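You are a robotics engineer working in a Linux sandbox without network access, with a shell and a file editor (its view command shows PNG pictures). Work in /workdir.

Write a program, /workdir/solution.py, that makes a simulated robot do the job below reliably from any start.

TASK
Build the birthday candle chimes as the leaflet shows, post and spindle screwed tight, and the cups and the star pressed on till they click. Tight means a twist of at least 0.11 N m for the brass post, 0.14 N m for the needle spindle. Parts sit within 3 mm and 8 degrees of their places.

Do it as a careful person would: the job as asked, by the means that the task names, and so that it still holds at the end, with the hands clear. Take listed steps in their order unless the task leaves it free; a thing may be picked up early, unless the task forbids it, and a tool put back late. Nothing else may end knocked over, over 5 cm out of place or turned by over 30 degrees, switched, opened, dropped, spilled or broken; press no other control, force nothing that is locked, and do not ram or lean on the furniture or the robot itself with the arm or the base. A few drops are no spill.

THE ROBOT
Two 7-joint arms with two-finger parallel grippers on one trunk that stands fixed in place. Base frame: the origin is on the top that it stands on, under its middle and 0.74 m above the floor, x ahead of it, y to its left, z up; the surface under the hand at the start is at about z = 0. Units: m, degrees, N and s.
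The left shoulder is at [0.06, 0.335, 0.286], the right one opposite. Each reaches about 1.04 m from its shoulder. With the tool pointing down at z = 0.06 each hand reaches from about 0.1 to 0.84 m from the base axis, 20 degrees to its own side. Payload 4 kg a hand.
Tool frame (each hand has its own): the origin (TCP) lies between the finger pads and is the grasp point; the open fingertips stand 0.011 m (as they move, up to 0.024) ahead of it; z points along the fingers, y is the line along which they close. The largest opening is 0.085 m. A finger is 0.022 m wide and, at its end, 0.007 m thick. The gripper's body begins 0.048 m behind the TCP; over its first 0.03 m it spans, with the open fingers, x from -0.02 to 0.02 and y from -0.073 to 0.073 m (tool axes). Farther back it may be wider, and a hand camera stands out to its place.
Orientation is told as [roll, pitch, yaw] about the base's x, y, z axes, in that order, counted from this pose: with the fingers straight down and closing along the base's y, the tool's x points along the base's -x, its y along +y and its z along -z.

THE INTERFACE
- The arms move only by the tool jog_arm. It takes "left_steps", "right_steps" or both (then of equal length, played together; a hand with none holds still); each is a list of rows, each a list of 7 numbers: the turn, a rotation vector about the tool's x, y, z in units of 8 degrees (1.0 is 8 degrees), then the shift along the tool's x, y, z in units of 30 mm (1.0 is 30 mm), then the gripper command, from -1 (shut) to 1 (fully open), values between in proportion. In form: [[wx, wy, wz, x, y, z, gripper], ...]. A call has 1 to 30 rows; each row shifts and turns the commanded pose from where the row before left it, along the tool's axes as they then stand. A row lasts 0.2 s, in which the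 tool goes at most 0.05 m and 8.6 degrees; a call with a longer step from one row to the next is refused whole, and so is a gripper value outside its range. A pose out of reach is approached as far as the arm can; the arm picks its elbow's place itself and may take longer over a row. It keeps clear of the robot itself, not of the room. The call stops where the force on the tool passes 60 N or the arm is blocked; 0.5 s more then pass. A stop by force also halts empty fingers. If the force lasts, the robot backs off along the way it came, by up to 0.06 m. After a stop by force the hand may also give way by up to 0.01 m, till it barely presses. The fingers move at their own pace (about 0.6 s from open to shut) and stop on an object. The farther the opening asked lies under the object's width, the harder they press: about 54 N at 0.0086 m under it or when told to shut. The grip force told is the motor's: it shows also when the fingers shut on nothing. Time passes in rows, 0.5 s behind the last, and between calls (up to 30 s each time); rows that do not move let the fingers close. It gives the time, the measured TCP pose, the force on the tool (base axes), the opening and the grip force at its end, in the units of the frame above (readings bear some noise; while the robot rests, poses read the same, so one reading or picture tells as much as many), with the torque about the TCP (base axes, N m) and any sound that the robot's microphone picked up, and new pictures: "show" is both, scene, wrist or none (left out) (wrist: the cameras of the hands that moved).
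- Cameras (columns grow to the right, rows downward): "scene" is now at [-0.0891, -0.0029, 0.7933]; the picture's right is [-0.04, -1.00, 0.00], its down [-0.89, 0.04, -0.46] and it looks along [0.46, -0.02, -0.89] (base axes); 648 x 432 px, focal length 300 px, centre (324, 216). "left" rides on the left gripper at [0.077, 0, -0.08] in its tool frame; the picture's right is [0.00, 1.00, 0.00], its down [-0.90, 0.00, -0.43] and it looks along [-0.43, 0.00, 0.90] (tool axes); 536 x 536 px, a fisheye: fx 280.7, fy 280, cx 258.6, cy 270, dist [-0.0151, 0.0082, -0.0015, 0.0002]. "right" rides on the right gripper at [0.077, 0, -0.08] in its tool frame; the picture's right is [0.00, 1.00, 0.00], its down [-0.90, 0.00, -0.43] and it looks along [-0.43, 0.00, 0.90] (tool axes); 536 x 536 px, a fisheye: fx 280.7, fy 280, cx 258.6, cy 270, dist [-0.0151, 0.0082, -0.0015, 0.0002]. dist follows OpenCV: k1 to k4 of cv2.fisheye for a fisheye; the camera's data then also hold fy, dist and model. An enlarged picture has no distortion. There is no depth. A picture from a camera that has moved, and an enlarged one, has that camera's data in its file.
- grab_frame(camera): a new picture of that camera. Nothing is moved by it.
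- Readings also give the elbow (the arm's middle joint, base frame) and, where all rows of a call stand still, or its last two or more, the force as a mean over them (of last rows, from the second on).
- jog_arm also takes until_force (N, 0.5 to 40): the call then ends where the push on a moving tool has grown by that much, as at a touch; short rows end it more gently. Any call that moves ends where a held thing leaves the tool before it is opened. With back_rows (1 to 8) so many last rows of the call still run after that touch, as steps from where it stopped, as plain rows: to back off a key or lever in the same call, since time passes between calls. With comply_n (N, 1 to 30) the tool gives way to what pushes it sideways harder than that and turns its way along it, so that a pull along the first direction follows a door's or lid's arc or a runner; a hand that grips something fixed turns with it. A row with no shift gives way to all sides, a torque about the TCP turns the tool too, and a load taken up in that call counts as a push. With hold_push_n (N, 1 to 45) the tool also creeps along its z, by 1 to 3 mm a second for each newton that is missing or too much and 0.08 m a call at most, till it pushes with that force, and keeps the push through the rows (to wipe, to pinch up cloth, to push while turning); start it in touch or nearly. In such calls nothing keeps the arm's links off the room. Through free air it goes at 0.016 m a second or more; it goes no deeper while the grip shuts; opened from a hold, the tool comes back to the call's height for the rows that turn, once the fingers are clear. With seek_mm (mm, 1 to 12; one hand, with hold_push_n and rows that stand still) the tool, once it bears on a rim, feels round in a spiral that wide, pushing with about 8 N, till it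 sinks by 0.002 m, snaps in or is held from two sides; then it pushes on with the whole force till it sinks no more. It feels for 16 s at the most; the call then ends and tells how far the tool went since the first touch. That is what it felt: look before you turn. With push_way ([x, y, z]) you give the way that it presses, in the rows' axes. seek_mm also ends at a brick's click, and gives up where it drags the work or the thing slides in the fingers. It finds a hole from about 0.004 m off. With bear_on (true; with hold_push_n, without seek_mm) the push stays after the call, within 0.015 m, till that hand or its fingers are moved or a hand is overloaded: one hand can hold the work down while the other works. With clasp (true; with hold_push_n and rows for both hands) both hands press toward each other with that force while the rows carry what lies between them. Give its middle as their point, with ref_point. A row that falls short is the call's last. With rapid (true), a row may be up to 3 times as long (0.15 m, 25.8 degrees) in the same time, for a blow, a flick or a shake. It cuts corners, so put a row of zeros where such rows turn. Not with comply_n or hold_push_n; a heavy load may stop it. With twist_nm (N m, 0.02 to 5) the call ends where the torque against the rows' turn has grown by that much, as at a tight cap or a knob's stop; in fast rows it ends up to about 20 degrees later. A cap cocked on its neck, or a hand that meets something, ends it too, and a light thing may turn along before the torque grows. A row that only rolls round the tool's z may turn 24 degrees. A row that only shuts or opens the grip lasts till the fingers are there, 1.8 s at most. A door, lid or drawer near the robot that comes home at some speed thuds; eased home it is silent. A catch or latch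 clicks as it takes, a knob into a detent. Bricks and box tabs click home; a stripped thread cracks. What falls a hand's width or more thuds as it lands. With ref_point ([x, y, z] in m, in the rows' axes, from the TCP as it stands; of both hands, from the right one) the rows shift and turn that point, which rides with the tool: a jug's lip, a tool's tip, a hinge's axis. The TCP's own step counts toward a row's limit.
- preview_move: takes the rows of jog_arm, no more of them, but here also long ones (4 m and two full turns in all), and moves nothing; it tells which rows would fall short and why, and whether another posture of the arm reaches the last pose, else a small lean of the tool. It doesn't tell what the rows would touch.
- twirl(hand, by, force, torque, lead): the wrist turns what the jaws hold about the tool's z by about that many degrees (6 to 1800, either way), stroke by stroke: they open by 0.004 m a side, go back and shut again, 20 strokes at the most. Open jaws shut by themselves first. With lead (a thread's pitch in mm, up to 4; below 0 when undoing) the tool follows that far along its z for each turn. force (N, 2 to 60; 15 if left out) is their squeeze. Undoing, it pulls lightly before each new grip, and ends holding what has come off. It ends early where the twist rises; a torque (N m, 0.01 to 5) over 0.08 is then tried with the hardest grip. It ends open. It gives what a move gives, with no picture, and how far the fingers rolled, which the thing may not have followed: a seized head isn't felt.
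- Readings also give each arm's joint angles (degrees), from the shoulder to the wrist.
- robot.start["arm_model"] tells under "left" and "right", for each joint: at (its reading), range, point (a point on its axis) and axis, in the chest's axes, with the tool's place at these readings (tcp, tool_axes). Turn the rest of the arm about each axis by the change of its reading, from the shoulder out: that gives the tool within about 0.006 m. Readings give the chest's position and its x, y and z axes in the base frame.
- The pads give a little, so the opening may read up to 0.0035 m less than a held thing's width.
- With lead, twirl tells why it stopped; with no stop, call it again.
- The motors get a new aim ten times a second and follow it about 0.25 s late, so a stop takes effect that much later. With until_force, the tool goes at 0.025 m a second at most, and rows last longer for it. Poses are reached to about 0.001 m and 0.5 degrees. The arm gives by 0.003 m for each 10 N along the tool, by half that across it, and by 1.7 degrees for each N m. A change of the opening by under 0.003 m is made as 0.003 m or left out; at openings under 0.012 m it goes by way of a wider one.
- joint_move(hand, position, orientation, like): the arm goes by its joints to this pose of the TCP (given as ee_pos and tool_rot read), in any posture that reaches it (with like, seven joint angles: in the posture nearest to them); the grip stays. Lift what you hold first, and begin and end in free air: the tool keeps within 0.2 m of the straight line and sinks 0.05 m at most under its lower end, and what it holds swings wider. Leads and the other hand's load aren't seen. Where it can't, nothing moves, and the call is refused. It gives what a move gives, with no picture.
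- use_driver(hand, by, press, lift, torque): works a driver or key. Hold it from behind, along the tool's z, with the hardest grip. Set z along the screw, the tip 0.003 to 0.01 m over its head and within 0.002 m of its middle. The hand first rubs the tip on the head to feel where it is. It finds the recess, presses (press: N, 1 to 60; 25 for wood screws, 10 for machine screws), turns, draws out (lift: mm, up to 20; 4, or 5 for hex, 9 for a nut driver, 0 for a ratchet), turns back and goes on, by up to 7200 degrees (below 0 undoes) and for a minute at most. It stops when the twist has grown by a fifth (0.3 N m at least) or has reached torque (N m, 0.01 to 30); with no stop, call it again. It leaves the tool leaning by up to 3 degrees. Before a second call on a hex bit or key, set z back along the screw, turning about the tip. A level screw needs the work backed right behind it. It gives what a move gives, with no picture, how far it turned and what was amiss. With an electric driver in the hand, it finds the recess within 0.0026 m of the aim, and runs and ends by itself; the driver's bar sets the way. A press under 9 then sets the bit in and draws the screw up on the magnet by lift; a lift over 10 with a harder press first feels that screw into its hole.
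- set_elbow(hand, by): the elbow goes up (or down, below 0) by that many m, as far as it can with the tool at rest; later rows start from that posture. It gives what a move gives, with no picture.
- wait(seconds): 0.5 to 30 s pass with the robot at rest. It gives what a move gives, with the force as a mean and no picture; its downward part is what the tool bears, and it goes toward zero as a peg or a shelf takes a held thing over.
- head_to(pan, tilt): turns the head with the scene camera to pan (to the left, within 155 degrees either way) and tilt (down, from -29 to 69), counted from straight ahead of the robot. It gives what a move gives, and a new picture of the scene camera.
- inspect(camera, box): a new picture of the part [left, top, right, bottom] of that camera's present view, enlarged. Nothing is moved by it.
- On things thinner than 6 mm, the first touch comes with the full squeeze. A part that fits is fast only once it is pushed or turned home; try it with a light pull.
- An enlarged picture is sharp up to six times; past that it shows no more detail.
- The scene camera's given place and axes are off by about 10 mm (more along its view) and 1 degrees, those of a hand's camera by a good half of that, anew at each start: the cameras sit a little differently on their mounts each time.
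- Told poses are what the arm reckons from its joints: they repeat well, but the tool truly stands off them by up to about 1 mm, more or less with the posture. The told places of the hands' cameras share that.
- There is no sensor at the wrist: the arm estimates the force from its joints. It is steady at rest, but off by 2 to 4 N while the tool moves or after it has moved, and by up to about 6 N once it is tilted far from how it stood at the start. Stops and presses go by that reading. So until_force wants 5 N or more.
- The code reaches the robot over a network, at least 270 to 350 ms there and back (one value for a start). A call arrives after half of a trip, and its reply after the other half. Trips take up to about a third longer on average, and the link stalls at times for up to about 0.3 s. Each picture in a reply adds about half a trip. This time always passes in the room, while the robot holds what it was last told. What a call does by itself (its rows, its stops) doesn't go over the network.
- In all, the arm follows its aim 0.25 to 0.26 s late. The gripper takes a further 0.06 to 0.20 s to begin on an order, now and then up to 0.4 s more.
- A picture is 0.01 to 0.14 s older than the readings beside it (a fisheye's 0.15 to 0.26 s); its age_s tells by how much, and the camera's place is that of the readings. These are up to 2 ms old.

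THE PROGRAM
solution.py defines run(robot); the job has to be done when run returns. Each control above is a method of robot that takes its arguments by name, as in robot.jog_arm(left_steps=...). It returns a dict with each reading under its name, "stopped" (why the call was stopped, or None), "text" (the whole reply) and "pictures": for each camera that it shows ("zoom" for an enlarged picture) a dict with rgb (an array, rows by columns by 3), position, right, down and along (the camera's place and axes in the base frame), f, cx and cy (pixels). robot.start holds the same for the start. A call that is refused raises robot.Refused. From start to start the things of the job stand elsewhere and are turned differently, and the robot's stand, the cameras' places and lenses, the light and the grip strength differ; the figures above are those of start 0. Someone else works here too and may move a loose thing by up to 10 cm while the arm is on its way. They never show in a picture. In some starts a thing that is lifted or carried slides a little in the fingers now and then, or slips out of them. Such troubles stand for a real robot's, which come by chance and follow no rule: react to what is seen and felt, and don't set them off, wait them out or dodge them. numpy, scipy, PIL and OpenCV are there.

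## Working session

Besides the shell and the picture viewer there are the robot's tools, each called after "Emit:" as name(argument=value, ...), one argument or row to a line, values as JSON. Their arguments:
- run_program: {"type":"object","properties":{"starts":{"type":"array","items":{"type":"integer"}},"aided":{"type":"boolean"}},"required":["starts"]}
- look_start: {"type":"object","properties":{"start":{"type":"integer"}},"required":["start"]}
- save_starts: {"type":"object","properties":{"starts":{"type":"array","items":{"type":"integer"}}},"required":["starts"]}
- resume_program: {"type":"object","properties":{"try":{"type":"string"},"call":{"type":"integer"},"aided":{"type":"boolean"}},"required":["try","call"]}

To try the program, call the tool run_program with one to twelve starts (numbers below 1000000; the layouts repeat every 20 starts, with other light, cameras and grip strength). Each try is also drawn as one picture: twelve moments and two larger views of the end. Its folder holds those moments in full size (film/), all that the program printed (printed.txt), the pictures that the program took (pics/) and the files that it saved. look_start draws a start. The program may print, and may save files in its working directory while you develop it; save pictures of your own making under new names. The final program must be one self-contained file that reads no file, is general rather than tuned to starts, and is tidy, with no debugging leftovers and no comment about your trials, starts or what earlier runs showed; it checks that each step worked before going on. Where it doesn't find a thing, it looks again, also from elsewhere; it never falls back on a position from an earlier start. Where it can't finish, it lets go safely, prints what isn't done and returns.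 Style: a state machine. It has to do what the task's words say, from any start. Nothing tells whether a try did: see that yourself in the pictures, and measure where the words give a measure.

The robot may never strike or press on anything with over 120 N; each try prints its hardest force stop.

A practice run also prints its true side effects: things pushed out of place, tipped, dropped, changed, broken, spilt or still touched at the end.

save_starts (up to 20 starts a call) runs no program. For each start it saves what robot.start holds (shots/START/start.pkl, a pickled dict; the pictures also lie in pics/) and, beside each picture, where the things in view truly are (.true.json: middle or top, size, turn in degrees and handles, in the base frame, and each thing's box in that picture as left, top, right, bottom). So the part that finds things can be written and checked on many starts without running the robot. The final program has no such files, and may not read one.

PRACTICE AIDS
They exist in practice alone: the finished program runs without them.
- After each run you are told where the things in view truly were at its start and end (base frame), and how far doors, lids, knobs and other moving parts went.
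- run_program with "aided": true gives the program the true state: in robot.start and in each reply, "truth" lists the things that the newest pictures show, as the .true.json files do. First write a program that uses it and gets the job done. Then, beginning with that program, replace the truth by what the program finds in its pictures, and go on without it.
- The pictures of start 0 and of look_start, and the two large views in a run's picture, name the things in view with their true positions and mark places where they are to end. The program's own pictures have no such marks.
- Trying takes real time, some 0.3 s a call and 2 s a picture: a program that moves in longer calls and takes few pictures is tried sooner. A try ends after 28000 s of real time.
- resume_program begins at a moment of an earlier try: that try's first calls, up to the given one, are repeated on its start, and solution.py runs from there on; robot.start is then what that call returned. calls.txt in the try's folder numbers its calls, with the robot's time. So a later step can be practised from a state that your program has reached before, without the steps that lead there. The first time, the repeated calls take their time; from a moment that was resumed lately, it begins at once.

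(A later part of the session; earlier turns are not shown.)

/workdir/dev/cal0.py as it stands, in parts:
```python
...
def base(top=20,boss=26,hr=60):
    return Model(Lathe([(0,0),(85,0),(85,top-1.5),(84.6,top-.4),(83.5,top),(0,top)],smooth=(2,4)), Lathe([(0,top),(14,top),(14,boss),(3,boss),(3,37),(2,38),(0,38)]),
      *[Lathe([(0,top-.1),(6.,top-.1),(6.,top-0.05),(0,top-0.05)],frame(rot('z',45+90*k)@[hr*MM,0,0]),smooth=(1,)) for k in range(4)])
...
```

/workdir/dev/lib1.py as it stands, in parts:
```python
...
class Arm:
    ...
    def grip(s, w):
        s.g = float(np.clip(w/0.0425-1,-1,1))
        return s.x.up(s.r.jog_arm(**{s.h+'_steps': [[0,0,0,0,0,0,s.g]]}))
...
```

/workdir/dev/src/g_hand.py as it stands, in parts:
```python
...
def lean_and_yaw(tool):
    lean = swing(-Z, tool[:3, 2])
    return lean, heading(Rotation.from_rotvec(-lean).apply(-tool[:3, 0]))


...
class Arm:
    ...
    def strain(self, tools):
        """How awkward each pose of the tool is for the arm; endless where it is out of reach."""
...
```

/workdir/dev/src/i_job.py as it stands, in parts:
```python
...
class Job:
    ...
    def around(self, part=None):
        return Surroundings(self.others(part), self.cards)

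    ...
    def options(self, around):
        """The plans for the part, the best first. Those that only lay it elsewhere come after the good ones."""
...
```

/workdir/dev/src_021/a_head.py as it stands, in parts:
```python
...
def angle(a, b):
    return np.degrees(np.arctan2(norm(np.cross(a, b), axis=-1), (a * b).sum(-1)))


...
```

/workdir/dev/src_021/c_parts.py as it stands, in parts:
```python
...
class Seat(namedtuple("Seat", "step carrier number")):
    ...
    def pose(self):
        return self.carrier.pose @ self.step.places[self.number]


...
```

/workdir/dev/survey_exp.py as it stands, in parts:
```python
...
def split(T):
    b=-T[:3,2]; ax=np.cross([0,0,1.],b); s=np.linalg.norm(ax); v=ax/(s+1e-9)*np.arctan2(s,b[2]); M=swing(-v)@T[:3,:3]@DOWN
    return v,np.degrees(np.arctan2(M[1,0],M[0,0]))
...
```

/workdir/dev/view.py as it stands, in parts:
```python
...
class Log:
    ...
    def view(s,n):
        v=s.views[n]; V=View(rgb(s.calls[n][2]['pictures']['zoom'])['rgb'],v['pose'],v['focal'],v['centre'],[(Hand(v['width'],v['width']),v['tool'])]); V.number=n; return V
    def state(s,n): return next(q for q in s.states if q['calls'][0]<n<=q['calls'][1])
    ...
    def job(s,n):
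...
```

```bash
cd /workdir; sed -n 290,545p dev/src/i_job.py; cat dev/harness.py dev/build.py
```

```text
    def options(self, around):
        """The plans for the part, the best first. Those that only lay it elsewhere come after the good ones."""
        def cost(plan):
            return (plan.cost + (plan.arm is not self.arm) + (plan.place is None) * (RELAY + 2 * part.moves)
                    + 1.5 * sum(alike(failure, plan.grasp) for failure in part.failures))

        part = self.part
        direct = sorted((plan for arm in self.arms for plan in plans(arm, part, self.seat, around)), key=cost)
        good, poor = [plan for plan in direct if cost(plan) <= RELAY], [plan for plan in direct if cost(plan) > RELAY]
        yield from good
        yield from sorted(poor + [plan for arm in self.arms for plan in pinches(arm, part, around)], key=cost)

    def plan(self):
        """Chooses the arm and the grasp."""
        part, around = self.part, self.around(self.part)
        for plan in self.options(around):
            self.use(plan.arm)
            goals = [part.pose @ plan.grasp] + [plan.place] * (plan.place is not None)
            if all(plan.arm.route(goal, around.coarse) for goal in goals):
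                self.chosen = plan
                return State.APPROACH
        self.arm.cramped = True
        raise Trouble(f"there is no way to grasp the {part.kind.name}")

    # States that move a part

    def approach(self):
        """Stops short of the part and looks again, from close by."""
        part, plan, arm, others = self.part, self.chosen, self.arm, self.others(self.part)
        arm.open_to(plan.grip.width + ROOM)
        self.go(part.pose @ plan.grasp @ at(0, 0, -NEAR))
        self.views.append(self.close_up(part))
        rough = locate(part.kind, part.pose, self.views, others).pose
        found = fit(part.kind.shape, rough, known_to([1, 1, 0.3], 1, lever=part.middle - rough[:3, 3]), self.views[-1:], others, 2 * MM)
        if found.score < SEEN:
            raise Trouble(f"the {part.kind.name} is no longer there")
        part.pose = found.pose
        if np.isfinite(self.around(part).costs(arm, plan.grip, (part.pose @ plan.grasp)[None])[0]):
            return State.PICK
        if len(self.views) > 3:
            raise Trouble(f"the {part.kind.name} is hard to get at")
        return State.PLAN

    def pick(self):
        part, plan, arm = self.part, self.chosen, self.arm
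        self.reach_in(part.pose @ plan.grasp)
        arm.close_on(plan.grip)
        self.lay = part.pose[:3, :3]
        arm.take(part, plan.grasp)
        for either in self.arms:
            either.snapped = False
        arm.move(raised(arm.pose, LIFT), pace=6)
        return State.SET_DOWN if plan.place is None else State.CARRY

    def carry(self):
        """Brings the part over its seat, and makes sure on the way that the base still stands where it did."""
        part, seat, arm = self.part, self.seat, self.arm
        for last in False, True:
            tools = np.array([seat.pose @ turned("z", turn) @ inv(arm.held) for turn in TURNS[spins(part.kind)]])
            goals = easiest(arm, tools, self.around().costs(arm, self.chosen.grip, raised(tools, (seat.step.loose + 2) * MM)))
            top = max(thing.points[:, 2].max() for thing in self.assembly())
            height = max(top + 0.015 - seat.pose[2, 3], (seat.step.entry + 25) * MM, 0.06 * (seat.carrier is self.base))
            self.go(*(raised(goal, height) for goal in goals))
            if last or self.follow_base([arm.look(seat.carrier.middle, 0.22)], 8):
                return State.INSERT
            self.find_base()

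    def aim(self):
        """Sees how the part sits in the fingers and where its carrier stands. Gives the part's pose in its seat."""
        part, seat, arm, carrier = self.part, self.seat, self.arm, self.seat.carrier
        view, lever = self.close_up(part), apply(arm.pose, 0.018 * Z) - part.pose[:3, 3]
        still, slid = (fit(part.kind.shape, part.pose, known_to(shift, turn, arm.pose, lever), [view], reach=reach * MM)
                       for shift, turn, reach in [([1, 0.3, 0.7], [0.7, 3, 0.7], 3), ([5, 0.4, 5], [1, 15, 1], 8)])
        found = slid if slid.score > still.score + 0.08 else still
        if found.score > SEEN - 0.1:
            part.pose, arm.held = found.pose, inv(arm.pose) @ found.pose
        found = self.refit(carrier, [self.close_up(carrier)], [2, 2, 0.5], 2 if carrier.kind in (BRACKET, WHEEL) else 0.2)
        pose = seat.pose
        if found.score > SEEN - 0.1:
            self.correct(carrier, found.pose)
            pose = found.pose @ seat.step.places[seat.number]
        spin = heading((inv(pose) @ tipped(part.pose, part.pose[:3, 2], Z))[:, 0])
        return pose @ turned("z", spin - wrap(spin, 90) * bool(part.kind.period))

    def insert(self):
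        """Lowers the part into its seat by touch. Where it catches on the rim, it feels round for the way in."""
        part, seat, step, arm = self.part, self.seat, self.seat.step, self.arm
        caught = (step.loose + max(2.5, 0.35 * (step.entry - step.loose))) * MM
        for _ in range(3):
            arm.move(raised(arm.pose, (seat.pose - part.pose)[2, 3] + (step.entry + 15) * MM), pace=15)
            pose = self.aim()
            tool = pose @ inv(arm.held)
            arm.settle(raised(tool, (step.entry + 3) * MM))
            arm.feel(raised(tool, (step.loose - 4) * MM))
            if (part.pose - pose)[2, 3] > caught or step.entry - step.loose < 4:
                arm.push(8, seek_mm=3)
            if (part.pose - pose)[2, 3] < caught:
                yaw = heading((pose if part.kind.period else seat.pose)[:, 0])
                arm.load, part.seat, part.pose = None, seat, frame(seat.pose[:3, 3] + step.loose * MM * Z, rot("z", yaw))
                self.release()
                return State.CHECK
        raise Trouble(f"the {part.kind.name} does not go in")

    def set_down(self):
        arm = self.arm
        self.part = arm.load
        self.part.moves += 1
        goals = lay_downs(arm, self.arms, self.lay, self.seat, self.around())
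        goal = goals[self.go(*(raised(goal, 0.02) for goal in goals))]
        arm.feel(raised(goal, -3 * MM))
        self.release()
        return State.REVIEW

    # States that fasten a part

    def clicked(self):
        return any(arm.snapped for arm in self.arms)

    def press(self):
        """Presses the part down harder and harder till it clicks. A cup that was not heard is tried with a pull."""
        part, hold = self.part, self.part.seat.step.hold
        self.take_hold(hold, self.from_above)
        arm = self.arm
        arm.close_on(hold)
        idle = arm.force[2]
        for force in 12, 22, 32, 45:
            if not self.clicked():
                arm.push(force)
        if not self.clicked():
            arm.feel(raised(arm.pose, -4 * MM), pace=0.7, force=8)
        arm.ease(idle)
        part.fast = self.clicked()
        if not part.fast and part.kind is CUP:
            part.fast = arm.feel(raised(arm.pose, 4 * MM), pace=0.7, force=5)
            arm.feel(raised(arm.pose, -5 * MM), pace=0.7, force=10)
        if part.fast:
            part.pose[2, 3] = part.seat.pose[2, 3]
        if part.kind is STAR:
            self.square_star()
        self.release()
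        if not part.fast:
            raise Trouble(f"the {part.kind.name} did not click")
        return State.CHOOSE

    def square_star(self):
        """Turns the held star, and the wheel with it, to stand along the bracket."""
        star, arm = self.part, self.arm
        turn = wrap(heading(self.of_kind(BRACKET)[0].pose[:, 0]) - heading(star.pose[:, 0]), 180)
        if abs(arm.roll - turn) > 160:
            turn -= math.copysign(180, turn)
        arm.jog(arm.rolls(-turn))
        for thing in star, star.seat.carrier:
            thing.pose = thing.pose @ turned("z", turn)

    def screw(self):
        """Runs the part down what is left of its thread, in long strokes with a grip that slips when it is down."""
        part, hold = self.part, self.part.seat.step.hold
        strokes = round((part.pose - part.seat.pose)[2, 3] / ADVANCE)
        if strokes:
            grasp = self.take_hold(hold, self.from_above)
            arm, wide = self.arm, self.arm.opening
            for _ in range(strokes):
                arm.jog(arm.rolls(-STROKE / 2 - arm.roll))
                arm.move(frame((part.pose @ grasp)[:3, 3], tipped(arm.pose, arm.pose[:3, 2], -Z)[:3, :3]))
                arm.close_on(hold)
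                arm.jog([arm.row(shift=(0, 0, 1))] + arm.rolls(STROKE + np.degrees(1 / hold.width)))
                arm.open_to(wide)
                part.pose = raised(part.pose, -ADVANCE)
            arm.move(arm.pose @ at(0, 0, -60), pace=15)
        return State.TIGHTEN

    def tighten(self):
        """Turns the part by its collar till the twist is well over what is asked."""
        part, step = self.part, self.part.seat.step
        grip, (tools, costs) = step.kind.grip._replace(squeeze=9), grasps(step.kind, (0, 25, 30, 35))

        def strokes(arm):
            spots = self.around(part).costs(arm, grip, part.pose @ tools, costs)
            return tools, np.mean([np.roll(spots, turns, 0) for turns in range(4)], 0)

        grasp = self.take_hold(grip, strokes)
        arm, idle = self.arm, []
        for _ in range(4):
            for turn in range(0, 13, 3):
                arm.move(part.pose @ turned("z", -turn) @ grasp)
                idle.append(arm.twist_about(part.middle))
            arm.close_on(grip)
            part.fast = self.twists(np.mean(idle) + step.twist + 0.13)
            if part.fast:
                self.release()
                return State.REVIEW
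            arm.open_to(grip.width + ROOM)
            arm.move(*(part.pose @ turned("z", -turn) @ grasp for turn in range(40, -1, -8)))
        part.pose = raised(part.pose, ADVANCE)
        raise Trouble(f"the {part.kind.name} still turns")

    def twists(self, torque):
        """Turns the held part in small steps, bearing down so that the base stays. Tells if the torque is reached."""
        arm, axis, readings = self.arm, self.part.middle, []
        arm.lift(-2 * MM)
        for _ in range(12):
            arm.wheel_about(axis, 3)
            readings.append(arm.twist_about(axis))
            reached = len(readings) >= 3 and np.mean(readings[-3:]) > torque
            if reached:
                break
        arm.lift(2 * MM)
        return reached

    # States that end

    def recover(self):
        """Gets the hand clear and free, then lets the job go on from what is known."""
        arm, part = self.arm, self.part
        arm.note(self.robot.wait(seconds=1))
        if self.chosen:
            part.failures.append(self.chosen.grasp)
            self.chosen = None
        if arm.load:
            arm.attempt(raised(arm.pose, LIFT), pace=8)
            return State.SET_DOWN
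        if arm.squeeze > 4:
            arm.open_to(arm.width + ROOM)
        if part and not part.seat:
            height = (part.points[:, 2] - ground(self.things, part.points)).min()
            part.pose = raised(part.pose, -height * (height > 0.02))
        arm.rise(min(arm.pose[2, 3] + 0.05, 0.3), self.around().coarse)
        return State.REVIEW if all(arm.calibrated for arm in self.arms) else State.CALIBRATE

    def finish(self):
        """Lets go, takes the hand away and tells what is not done."""
        arm = self.arm
        with contextlib.suppress(Trouble, self.robot.Refused):
            if arm.load:
                arm.feel(raised(arm.pose, -arm.pose[2, 3]), pace=3)
        with contextlib.suppress(Trouble, self.robot.Refused):
            if arm.squeeze > 4:
                self.release()
        with contextlib.suppress(Trouble, self.robot.Refused):
            self.go(arm.home)
        for step in STEPS:
            missing = step.kind.count - len(self.in_place(step))
            if missing:
                print(f"Not done: {step.kind.name}, {missing} of {step.kind.count}.")
        return State.DONE


def run(robot):
    Job(robot).run()


# ---- development harness ----
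import pickle as _pickle, time as _time, base64 as _b64, zlib as _zlib, traceback as _tb
_KINDS = {k.name: k for k in (BASE, BRACKET, WHEEL, POST, CANDLE, BELL, CUP, SPINDLE, STAR, BOARD, RACK)}
class _Stop(BaseException): pass
class Recorder:
    def __init__(self, robot):
        self._robot, self.start, self.Refused = robot, robot.start, robot.Refused
        self._file = open('log.pkl', 'wb'); self.time, self.calls = robot.start.get('time', 0), 0; self._note('start', {}, robot.start)
    def _note(self, name, args, reply):
        slim = dict(reply)
        if slim.get('pictures'):
            slim['pictures'] = {k: {a: b for a, b in p.items() if a != 'rgb'} for k, p in slim['pictures'].items()}
        _pickle.dump((name, args, slim, _time.time(), _time.process_time()), self._file); self._file.flush()
    def __getattr__(self, name):
        def call(**args):
            self.calls += 1
            try:
                reply = getattr(self._robot, name)(**args)
            except self.Refused as refusal:
                self._note(name, args, {'refused': str(refusal)}); raise
            self.time = reply.get('time', self.time)
            self._note(name, args, reply)
            return reply
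        return call
def _snap(job):
    ix = lambda t: job.things.index(t) if t in job.things else None
    seat = lambda s: s and (STEPS.index(s.step), ix(s.carrier), s.number)
    return dict(things=[(t.kind.name, t.pose.copy(), seat(t.seat), t.fast, t.moves) for t in job.things], part=ix(job.part), seat=seat(job.seat),
                arm=job.arms.index(job.arm), cards=np.float32(job.cards) if len(job.cards) != getattr(job, '_n', -1) else None, surveys=job.surveys,
                chosen=job.chosen and (job.chosen.cost, tuple(job.chosen.grip), job.chosen.grasp, job.chosen.place), lay=job.lay,
                arms=[dict(camera=a.camera, opening=a.opening, held=a.held, load=ix(a.load), calibrated=a.calibrated, pose=a.pose) for a in job.arms])
def _restore(job, s):
    job.things = [Thing(_KINDS[k], p, None, f, n) for k, p, _, f, n in s['things']]
    seat = lambda q: q and Seat(STEPS[q[0]], job.things[q[1]], q[2])
    for t, q in zip(job.things, s['things']): t.seat = seat(q[2])
    get = lambda i: None if i is None else job.things[i]
    job.base, job.part, job.seat, job.arm, job.cards, job.surveys, job.lay = job.things[0], get(s['part']), seat(s['seat']), job.arms[s['arm']], s['cards'], s['surveys'], s['lay']
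    if s['chosen']: job.chosen = Plan(s['chosen'][0], job.arm, Grip(*s['chosen'][1]), *s['chosen'][2:])
    for a, q in zip(job.arms, s['arms']): a.camera, a.opening, a.held, a.load, a.calibrated = q['camera'], q['opening'], q['held'], get(q['load']), q['calibrated']
def run(robot):
    resume = _RESUME and _pickle.loads(_zlib.decompress(_b64.b64decode(_RESUME)))
    if resume:
        robot.start = dict(robot.wait(seconds=0.5)); robot.start['pictures'] = {h: robot.grab_frame(camera=h)['pictures'][h] for h in ('left', 'right')}
    rec = Recorder(robot); job = Job(rec); trace = open('trace.txt', 'w'); G = globals(); fit0, look0 = fit, Arm.look; scores = []; count = [0]
    names = {k.shape: n for n, k in _KINDS.items()}
    def fit1(shape, expected, prior, views, others=(), reach=4 * MM):
        found = fit0(shape, expected, prior, views, others, reach)
        scores.append((names.get(shape, 'base'), expected, found.pose, found.score, [getattr(v, 'number', None) for v in views]))
        return found
    def look1(arm, spot, span):
        view = look0(arm, spot, span); view.number = rec.calls
        rec._note('#view', {}, dict(number=view.number, pose=view.pose, focal=view.focal, centre=view.centre, tool=arm.pose, width=arm.width)); return view
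    G['fit'], Arm.look = fit1, look1
    for st in State:
        name = st.name.lower()
        if hasattr(job, name):
            def f(name=name, g=getattr(job, name)):
                t0, c0, p0, result = rec.time, rec.calls, _time.process_time(), None; scores.clear()
                if name != 'finish' and (count[0] >= _TROUBLES or rec.time > _UNTIL): raise _Stop
                try:
                    result = g(); return result
                except (Trouble, rec.Refused) as e:
                    count[0] += 1; result = f'TROUBLE {e}'; raise
                finally:
                    rec._note('#state', {}, dict(name=name, result=str(result), snap=_snap(job), fits=list(scores), calls=(c0, rec.calls))); job._n = len(job.cards)
                    shown = ' '.join(f'{s[0][:3]}{s[3]:.2f}' for s in scores[-7:])
                    cost = f'cost {job.chosen.cost:.1f}{"*" * (job.chosen.place is None)}' if name == 'plan' and job.chosen else ''
                    print(f'{t0:5.0f} #{c0:<4d}{job.arm.side[0]} {name:9s}{job.part.kind.name if job.part else "":8s} cpu{_time.process_time() - p0:4.1f} {cost}{shown} -> {str(result).replace("State.", "")}', file=trace, flush=True)
            setattr(job, name, f)
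    if resume:
        _restore(job, resume[0]); first, real = resume[1], job.calibrate
        def begin():
            job.calibrate = real; return State[first]
        job.calibrate = begin
    try: job.run()
    except _Stop: print('dev stop')
    except Exception: print(_tb.format_exc()[-700:])
    print(f'end {rec.time:.0f}s', ' '.join(f'{s.kind.name[:3]}{len(job.in_place(s))}' for s in STEPS))
"""build.py [dev TROUBLES UNTIL [RUN STATE_INDEX]]"""
import sys,glob,pickle,zlib,base64; sys.path.insert(0,'/workdir/dev')
src=''.join(open(f).read() for f in sorted(glob.glob('/workdir/dev/src/*.py')))
a=sys.argv[1:]
if a:
    resume=None
    if len(a)>3:
        from logs import load
        S=[r[2] for r in load(glob.glob(f'/workdir/runs/{a[3]}*')[0],False) if r[0]=='#state']
        k=max(i for i,s in enumerate(S) if s['calls'][1]<=int(a[4])); snap=S[k]['snap']; snap['cards']=[s['snap']['cards'] for s in S[:k+1] if s['snap']['cards'] is not None][-1]
        nxt=a[5] if len(a)>5 else S[k]['result'].split('.')[1] if S[k]['result'].startswith('State') else 'RECOVER'
        resume=base64.b64encode(zlib.compress(pickle.dumps((snap,nxt)))).decode(); print('resume after',S[k]['name'],S[k]['calls'],'->',nxt)
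    src+=open('/workdir/dev/harness.py').read()+f'_TROUBLES, _UNTIL, _RESUME = {a[1]}, {a[2]}, {resume!r}\n'
open('/workdir/solution.py','w').write(src); compile(src,'solution.py','exec'); print(len(src.splitlines()),'lines')
```

```bash
cd /workdir; cat dev/view.py; ls runs | tail -15; cat dev/trouble.py; cat dev/mock.py | head -120
```

```text
"""view.py RUN out first last : overlays of the best fit of each kind on the pictures of those calls"""
exec(open('/workdir/dev/data.py').read())
from calls import find
KINDS={k.name:k for k in (BASE,BRACKET,WHEEL,POST,CANDLE,BELL,CUP,SPINDLE,STAR,BOARD,RACK)}
class Log:
    def __init__(s,run):
        s.dir=find(run); s.calls=[]; s.views={}; s.states=[]; cards=None
        for name,args,r,*_ in load(s.dir):
            if name=='#view': s.views[r['number']]=r
            elif name=='#state':
                cards=r['snap']['cards'] if r['snap']['cards'] is not None else cards; r['snap']['cards']=cards; s.states.append(r)
            else: s.calls.append((name,args,r))
    def view(s,n):
        v=s.views[n]; V=View(rgb(s.calls[n][2]['pictures']['zoom'])['rgb'],v['pose'],v['focal'],v['centre'],[(Hand(v['width'],v['width']),v['tool'])]); V.number=n; return V
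    def state(s,n): return next(q for q in s.states if q['calls'][0]<n<=q['calls'][1])
    def before(s,n): return [q for q in s.states if q['calls'][1]<n][-1]
    def things(s,n):
        q=s.before(n)['snap']; T=[Thing(KINDS[k],p,None,f,b) for k,p,_,f,b in q['things']]
        for t,(_,_,seat,_,_) in zip(T,q['things']): t.seat=seat and Seat(STEPS[seat[0]],T[seat[1]],seat[2])
        return T
    def job(s,n):
        class R: start=None; Refused=Exception
        R.start=dict(s.calls[0][2]); R.start['pictures']={h:dict(p,rgb=np.zeros((536,536,3))) for h,p in R.start['pictures'].items()}
        job=Job(R); q=s.before(n)['snap']; job.things=T=s.things(n); get=lambda i:None if i is None else T[i]
        job.base,job.part,job.cards,job.arm,job.lay=T[0],get(q['part']),q['cards'],job.arms[q['arm']],q['lay']
        job.seat=q['seat'] and Seat(STEPS[q['seat'][0]],T[q['seat'][1]],q['seat'][2])
        last=[r for _,_,r in s.calls[:s.before(n)['calls'][1]+1] if 'left_ee_pos' in r][-1]
        for a,d in zip(job.arms,q['arms']): a.note(last); a.camera,a.opening,a.held,a.load,a.calibrated=d['camera'],d['opening'],d['held'],get(d['load']),d['calibrated']
        return job
    def picture(s,n):
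        v=s.view(n); im=v.rgb[...,::-1].copy(); best={}
        for k,e,p,sc,ns in s.state(n)['fits']:
            if n in ns and (k not in best or sc>=best[k][1] or s.state(n)['name']=='approach'): best[k]=(p,sc)
        for k,(p,sc) in best.items(): overlay(KINDS[k].shape,p,v,im,gap=7*norm(p[:3,3]-v.eye)/v.focal)
        cv2.putText(im,f"{n} {s.state(n)['name']} "+' '.join(f'{k}{sc:.2f}' for k,(p,sc) in best.items()),(4,18),0,0.6,(255,255,255),2); return im
if __name__=='__main__':
    L=Log(sys.argv[1]); ns=[int(x) for x in sys.argv[3:]]; ns=ns if len(ns)==2 else [min(L.views,key=lambda v:abs(v-n)) for n in ns]; ns=[n for n in L.views if ns[0]<=n<=ns[1]] if len(ns)==2 else ns
    mont([L.picture(n) for n in ns],sys.argv[2],min(len(ns),4 if len(ns)>6 else 3),400 if len(ns)>6 else 500)
020_start6
020_start7
020_start8
021_start22
021_start24
021_start29
021_start30
021_start32
021_start33
021_start34
021_start35
021_start36
021_start37
021_start38
021_start39
exec(open('/workdir/dev/view.py').read().split("if __name__")[0])
NM=dict(post='brass post',cup='cup',candle='red chime',bracket='bracket',spindle='spindle',bell='copper bell',wheel='wheel',star='star')
def truth(L,n,kind,near):
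    for k in range(n,-1,-1):
        T=[t for t in L.calls[k][2].get('truth') or [] if NM[kind] in t['name']]
        if T: return min((np.array(t['centre']) for t in T),key=lambda c:norm(c-near))
if __name__=='__main__':
  for d in sorted(glob.glob(f'/workdir/runs/{sys.argv[1]}*')):
    L=Log(d.split('/')[-1]); seen=set()
    for q in L.states:
        if 'TROUBLE' in q['result'] and (q['name'],q['result'],q['snap']['part']) not in seen:
            seen.add((q['name'],q['result'],q['snap']['part'])); a,b=q['calls']; s=''
            P=L.before(a+1)['snap'] if a else None
            if P and P['part'] is not None:
                k,p=P['things'][P['part']][:2]; m=apply(p,KINDS[k].shape.middle); t0,t1=truth(L,a,k,m),truth(L,b,k,m)
                if t0 is not None: s=f"model {np.round(m*1e3).astype(int)} true {np.round(t0*1e3).astype(int)} -> {np.round(t1*1e3).astype(int)}"
            print(d[-2:],f"#{a}-{b}",q['name'],q['result'][8:70],s)
"""A light stand-in for the robot and the vision, to catch logic errors."""
exec(open('/workdir/dev/data.py').read())
import time,sys,traceback
R=pickle.load(open('/workdir/dev/found.pkl','rb')); K={k.name:k for k in (BASE,BRACKET,WHEEL,POST,CANDLE,BELL,CUP,SPINDLE,STAR,BOARD,RACK)}
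class Mock:
    class Refused(Exception): pass
    def __init__(s,n):
        s.start=pickle.load(open(f'/workdir/shots/{n}/start.pkl','rb')); s.t=0; s.calls=0; s.pics=0; s.job=None; s.worst=(1,None)
        s.pose={h:frame(s.start[h+'_ee_pos'],rot('xyz',s.start[h+'_tool_rot']))@DOWN for h in('left','right')}
        s.open={'left':85,'right':85}; s.inner={'left':0,'right':0}; s.roll={h:s.start[h+'_joint angles'][6]*(1 if h=='left' else -1) for h in s.pose}; s.tq=0
    def arm(s,h): return s.job.arms[h=='right']
    def reply(s,stopped=None,text=''):
        r={'stopped':stopped,'text':text}; s.job and None
        for h,p in s.pose.items():
            r[h+'_ee_pos']=p[:3,3].tolist(); r[h+'_tool_rot']=Rotation.from_matrix((p@DOWN)[:3,:3]).as_euler('xyz',degrees=True).tolist()
            r[h+'_width']=max(s.open[h],s.inner[h])*MM; r[h+'_finger_force']=30. if s.inner[h]>s.open[h] else 0.
            r[h+'_contact_force']=[0,0,0]; r[h+'_ft_torque']=[0,0,0.3*(s.inner[h]>s.open[h])]; r[h+'_joint angles']=[0]*6+[s.roll[h]*(1 if h=='left' else -1)]
        return r
    def walk(s,h,rows,fine=False):
        p=s.pose[h]; out=[]
        for r in rows:
            q=p@nudge(HERE,np.r_[np.array(r[3:6])*0.03,np.radians(r[:3])*8]); out+=stepped(p,q,40,8) if fine else [q]; p=q
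        return out
    def rolled(s,h,P):
        j=np.unwrap(s.arm(h).wrist_angles(np.array([s.pose[h]]+P))[1],period=360); return s.roll[h]+j-j[0]
    def bad(s,h,P):
        a=s.arm(h); P2=np.array(P); reach=norm(a.wrist(P2),axis=-1); j=s.rolled(h,P)
        return (reach<0.235).any() or (reach>0.735).any() or (a.wrist_angles(P2)[0]>118).any() or (abs(j)>170).any()
    def preview_move(s,**k):
        (key,rows),=k.items(); h=key[:-6]; s.t+=0.35
        if len(rows)>30: raise s.Refused('rows')
        P=s.walk(h,rows,True); bad=s.bad(h,P)
        if bad and os.environ.get('WHY'): a=s.arm(h); r=norm(a.wrist(np.array(P)),axis=-1); j=s.rolled(h,P); print('     no',s.state,h,'reach %.2f-%.2f bend %.0f roll %.0f..%.0f (%.0f) end'%(r.min(),r.max(),a.wrist_angles(np.array(P))[0].max(),j.min(),j.max(),s.roll[h]),P[-1][:3,3],'roll %.0f'%a.wrist_angles(P[-1])[1])
        return {'text':'short' if bad else 'every row is in reach'}
    def jog_arm(s,until_force=None,hold_push_n=None,push_way=None,seek_mm=None,**k):
        (key,rows),=k.items(); h=key[:-6]; s.t+=0.85+0.2*len(rows); s.calls+=1; a=s.arm(h)
        for r in rows:
            pure=not any(r[3:6]) and not any(r[:2])
            assert norm(r[3:6])*30<=50 and norm(r[:3])*8<=(24 if pure else 8.6) and -1<=r[6]<=1,r
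        P=s.walk(h,rows); o=(rows[-1][6]+1)*42.5
        if s.bad(h,P): print('   !! out of reach in',s.state)
        if not until_force and s.job.things and len(rows)>3:
            pts=Surroundings([t for t in s.job.things if t is not a.load and t is not s.job.part],s.job.cards).coarse
            if len(pts):
                g=a.hand.gaps(np.array(P),pts).min()
                if g<0.002 and s.state not in('pick','insert'): 
                    gs=a.hand.gaps(np.array(P),pts); w=P[gs.argmin()]; k=np.argmin([a.hand.gaps(w[None],q[None])[0] for q in pts]); print('   !! gap %.0f mm in'%(g*1e3),s.state,s.job.part and s.job.part.kind.name,'row',gs.argmin(),len(P),'pt',pts[k],'local',apply(inv(w),pts[k]),'lean %.0f'%angle(w[:3,2],-Z))
        s.roll[h]=s.rolled(h,P)[-1]; s.pose[h]=P[-1]
        if o<s.open[h]-0.01:
            s.t+=0.5; s.inner[h]=s.width if s.width else 0
        elif o>s.open[h]+0.01: s.inner[h]=0; s.t+=0.5
        s.open[h]=o; s.width=0
        return s.reply(text='heard: snap' if hold_push_n and hold_push_n>20 else '')
    def wait(s,seconds): s.t+=seconds; return s.reply()
    def joint_move(s,hand,position,orientation,like):
        s.pose[hand]=frame(position,rot('xyz',orientation))@DOWN; s.roll[hand]=s.arm(hand).wrist_angles(s.pose[hand])[1]; s.t+=5; print('   unwind in',s.state); return s.reply()
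    def inspect(s,camera,box):
        assert min(box)>=0 and max(box)<=536,box
        s.t+=0.5; s.pics+=1; return {'pictures':{'zoom':dict(rgb=np.zeros((536,536,3),np.uint8),f=800,cx=268,cy=268)}}
def trial(n,verbose=False):
    T=[Thing(K[k],p.copy()) for k,p in R[n][0]]; G=globals()
    G['fit']=lambda shape,expected,prior,views,others=(),reach=0: Fit(expected,prior,0.7)
    G['locate']=lambda kind,guess,views,others: Fit(guess,None,0.7)
    G['discover']=lambda kind,count,rests,sights,known: [(Thing(kind,t.pose.copy()),sights[0].views) for t in T if t.kind is kind][:count] if len(sights)>1 or kind is BASE else []
    G['holders']=lambda kind,*a: [t for t in T if t.kind is {BRACKET:BOARD,CANDLE:RACK}.get(kind)]
    G['calibration']=lambda views,base:(HERE,base,[0.7]); Sight.card_points=lambda s:R[n][1][::1][:len(R[n][1])] if s.views else 0
    m=Mock(n); m.width=0; job=m.job=Job(m); out=[]
    for a in job.arms:
        def close(grip,a=a): m.width=grip.width; Arm.close_on(a,grip)
        a.close_on=close
    for st in State:
        name=st.name.lower()
        if hasattr(job,name):
            def f(name=name,g=getattr(job,name)):
                m.state=name; t=time.process_time(); r=g(); m.t+=time.process_time()-t
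                if name=='survey' and os.environ.get('ONLY'):
                    for step in STEPS:
                        if step.kind.name==os.environ['ONLY']: break
                        seats=[Seat(step,c,i) for c in job.things if c.kind is step.carrier for i in range(len(step.places))]
                        for t_,s_ in zip(job.of_kind(step.kind),seats): t_.seat=s_; t_.pose=s_.pose.copy(); t_.fast=bool(step.hold)
                if name=='choose' and os.environ.get('ONLY') and len(job.in_place(next(s for s in STEPS if s.kind.name==os.environ['ONLY'])))==K[os.environ['ONLY']].count: return State.DONE
                if name=='set_down': job.part.pose=grounded(job.part.kind,nearest_rest(job.part.kind,job.part.pose),job.part.middle+Z,functools.partial(ground,job.others(job.part)))[0]
                if name=='pick': out.append(f'{job.part.kind.name[:3]}:{job.arm.side[0]}{job.chosen.cost:.1f}'+('*' if job.chosen.place is None else ''))
                if verbose: print(f'{m.t:6.0f}',name,job.part and job.part.kind.name,job.arm.side,'%.1fs'%(time.process_time()-t))
                return r
            setattr(job,name,f)
    t=time.time()
    try: job.run()
    except Exception: traceback.print_exc()
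    print(n,' '.join(out),f'robot {m.t:.0f}s calls {m.calls} pics {m.pics} real {time.time()-t:.0f}s',flush=True)
if __name__=='__main__':
    a=[int(x) for x in sys.argv[1:]]
    for n in a: trial(n,len(a)==1)
```

```bash
cd /workdir; cat > dev/hard.py <<'EOF'
exec(open('/workdir/dev/view.py').read().split("if __name__")[0])
import time
for a in sys.argv[1:]:
    run,n=a.split(':'); L=Log(run); n=int(n); job=L.job(n); part=job.part; t=time.time()
    print(run,n,L.state(n)['name'],part.kind.name,np.round(part.middle*1e3),'tilt %.0f'%angle(part.pose[:3,2],Z),'base',np.round(job.base.middle*1e3))
    for k,p in enumerate(job.options(job.around(part))):
        tool=part.pose@p.grasp
        print('   ',p.arm.side,'%.1f'%p.cost,'relay' if p.place is None else 'direct','w %.0f'%p.grip.width,'lean %.0f'%angle(tool[:3,2],-Z),'yaw %.0f'%lean_and_yaw(tool)[1],'strain %.1f'%p.arm.strain(tool))
        if k>6: break
    print('   %.0fs'%(time.time()-t))
EOF
OMP_NUM_THREADS=1 python3 dev/hard.py 021_start30:531 021_start32:563 021_start34:600 021_start37:662; OMP_NUM_THREADS=1 python3 dev/trouble.py 021
```

```text
021_start30 531 approach bracket [ 185. -293.   39.] tilt 0 base [ 214. -139.   19.]
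    left 2.7 direct w 22 lean 15 yaw 89 strain 0.1
    left 0.4 relay w 22 lean 15 yaw 89 strain 0.1
    left 2.5 relay w 22 lean 0 yaw 105 strain 1.2
    left 2.8 relay w 22 lean 0 yaw 75 strain 1.2
    left 3.9 relay w 22 lean 0 yaw -105 strain 2.3
    right 7.9 direct w 22 lean 52 yaw 89 strain 1.9
    right 3.4 relay w 22 lean 25 yaw -120 strain 1.9
    right 5.6 relay w 22 lean 52 yaw 89 strain 1.9
   2s
021_start32 563 plan bell [ 184. -278.   11.] tilt 4 base [334. -42.  19.]
    left 2.7 direct w 36 lean 4 yaw 117 strain 1.1
    left 2.7 direct w 36 lean 18 yaw 87 strain 0.2
    left 2.7 direct w 36 lean 13 yaw -18 strain 0.1
    left 2.8 direct w 36 lean 4 yaw 27 strain 0.9
    right 5.0 direct w 36 lean 41 yaw 132 strain 0.3
    right 5.1 direct w 36 lean 33 yaw -109 strain 0.6
    right 5.1 direct w 36 lean 27 yaw 162 strain 1.0
    right 7.8 direct w 36 lean 48 yaw 103 strain 1.7
   4s
021_start34 600 approach bell [ 239. -335.   17.] tilt 27 base [339.  40.  19.]
    left 3.2 direct w 36 lean 8 yaw -172 strain 0.0
    left 3.2 direct w 36 lean 8 yaw 8 strain 0.0
    right 4.6 direct w 36 lean 18 yaw 175 strain 0.6
    left 5.8 direct w 36 lean 19 yaw 37 strain 1.7
    left 6.0 direct w 36 lean 31 yaw 18 strain 0.0
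    left 1.8 relay w 36 lean 8 yaw 8 strain 0.0
    left 2.1 relay w 36 lean 8 yaw -172 strain 0.0
    left 3.3 relay w 36 lean 31 yaw 18 strain 0.0
   6s
021_start37 662 plan bell [ 138. -317.   10.] tilt 0 base [ 279. -172.   19.]
    left 3.1 direct w 36 lean 15 yaw 44 strain 0.6
    left 3.3 direct w 36 lean 15 yaw 14 strain 0.4
    left 3.9 direct w 36 lean 15 yaw 74 strain 1.2
    left 4.0 direct w 36 lean 15 yaw -151 strain 0.5
    right 6.1 direct w 36 lean 45 yaw 119 strain 1.1
    right 6.8 direct w 36 lean 45 yaw -91 strain 1.8
    right 3.1 relay w 36 lean 40 yaw 180 strain 0.3
    left 2.4 relay w 36 lean 25 yaw 45 strain 0.0
   3s
22 #155-177 insert the cup does not go in model [259 -51 155] true [259 -50 154] -> [257 -54  39]
22 #205-228 insert the cup does not go in model [ 263 -134  155] true [ 263 -134  153] -> [ 265 -138   39]
22 #255-276 insert the cup does not go in model [ 263 -135  155] true [ 263 -134  155] -> [ 267 -137   39]
22 #302-324 insert the cup does not go in model [ 263 -135  156] true [ 264 -135  155] -> [ 261 -135   39]
24 #561-563 carry the bell has left the fingers model [ 189 -188   40] true [ 189 -188   41] -> [ 174 -361   10]
24 #602-602 plan there is no way to grasp the bell model [151  42  45] true [151  43  32] -> [151  43  32]
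29 #425-428 pick the bracket has left the fingers model [ 284 -157   39] true [ 284 -156   39] -> [ 283 -157   39]
29 #649-653 approach the wheel is no longer there model [ 385 -357   58] true [ 385 -356   53] -> [ 385 -356   53]
29 #756-768 inspect the candle does not sit in its place model [193  43 238] true [194  44 238] -> [194  44 238]
29 #770-775 find no candle lies where one was expected model [144   9  68] true [144  10  71] -> [144  10  71]
29 #810-811 approach 1.1581731484790772 is not a number from -1 to 1 model [366 659   6] true [242  79  71] -> [242  79  71]
29 #811-813 recover 1.1581731484790772 is not a number from -1 to 1 model [366 659   6] true [242  79  71] -> [242  79  71]
30 #121-132 tighten the post is not where it was model [239 -99  74] true [244 -93  75] -> [244 -93  75]
30 #134-151 screw the fingers closed to 19 mm instead of 22 mm model [244 -93  74] true [244 -93  75] -> [ 212 -102   75]
30 #153-165 screw the post is not where it was model [244 -93  74] true [ 212 -102   75] -> [ 212 -102   75]
30 #530-531 approach 1.3762774863277731 is not a number from -1 to 1 model [ 185 -293   39] true [ 186 -294   39] -> [ 186 -294   39]
30 #531-533 recover 1.3762774863277731 is not a number from -1 to 1 model [ 185 -293   39] true [ 186 -294   39] -> [ 186 -294   39]
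32 #575-580 carry the left hand cannot rise model [ 187 -279   40] true [ 186 -279   40] -> [ 186 -279  197]
32 #580-582 recover the left arm has no room to go on model [ 187 -279  197] true [ 186 -279  197] -> [ 186 -279  197]
33 #149-154 approach the cup is no longer there model [220 255  17] true [221 255  17] -> [198 297  16]
33 #723-725 pick the fingers closed to 38 mm instead of 43 mm model [ 288 -223   18] true [ 288 -224   18] -> [ 287 -226   18]
34 #599-604 approach the left arm finds no way there model [ 239 -335   17] true [ 238 -336   17] -> [ 238 -336   17]
34 #625-627 pick the fingers closed to 32 mm instead of 36 mm model [ 239 -335   18] true [ 238 -336   17] -> [ 238 -336   17]
35 #595-605 check the bell does not sit in its place model [256  70 124] true [279 125  10] -> [279 125  10]
35 #699-704 find no bell lies where one was expected model [231 -13  33] true [233  -1 128] -> [233  -1 128]
36 #568-573 approach the bell is no longer there model [ 331 -383   11] true [ 331 -382   10] -> [ 279 -411   10]
36 #733-742 inspect the bell does not sit in its place model [268  36 238] true [268  37 238] -> [268  37 238]
36 #744-749 find no bell lies where one was expected model [244   0  32] true [244  -1 124] -> [244  -1 124]
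37 #441-448 find no spindle lies where one was expected model [ 448 -284   15] true [ 496 -151    8] -> [ 496 -151    8]
37 #624-628 approach the bell is no longer there model [ 172 -405   11] true [ 173 -405   10] -> [ 137 -318   10]
37 #679-681 pick the fingers closed to 31 mm instead of 35 mm model [ 138 -318   11] true [ 137 -318   10] -> [ 133 -318   10]
37 #706-709 pick the bell has left the fingers model [ 134 -318   10] true [ 133 -318   10] -> [ 122 -312   10]
37 #735-738 pick the right arm has no room to go on model [ 122 -312   10] true [ 122 -312   10] -> [ 121 -312   20]
37 #738-740 recover the right arm has no room to go on model [ 122 -312   21] true [ 121 -312   20] -> [ 121 -313   20]
38 #198-202 approach the cup is no longer there model [227 552  17] true [227 553  17] -> [317 575  15]
39 #175-197 insert the cup does not go in model [387 -18 155] true [387 -17 154] -> [379 -16  39]
39 #229-252 insert the cup does not go in model [396 -99 155] true [395 -97 154] -> [394 -97  39]
39 #280-303 insert the cup does not go in model [398 -99 154] true [398 -98 153] -> [ 397 -101   39]
39 #330-352 insert the cup does not go in model [396 -98 155] true [396 -97 155] -> [ 399 -101   39]
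```

```bash
cd /workdir; python3 dev/build.py dev 9 2600; cp -r dev/src dev/src_022
```

```text
1958 lines
```

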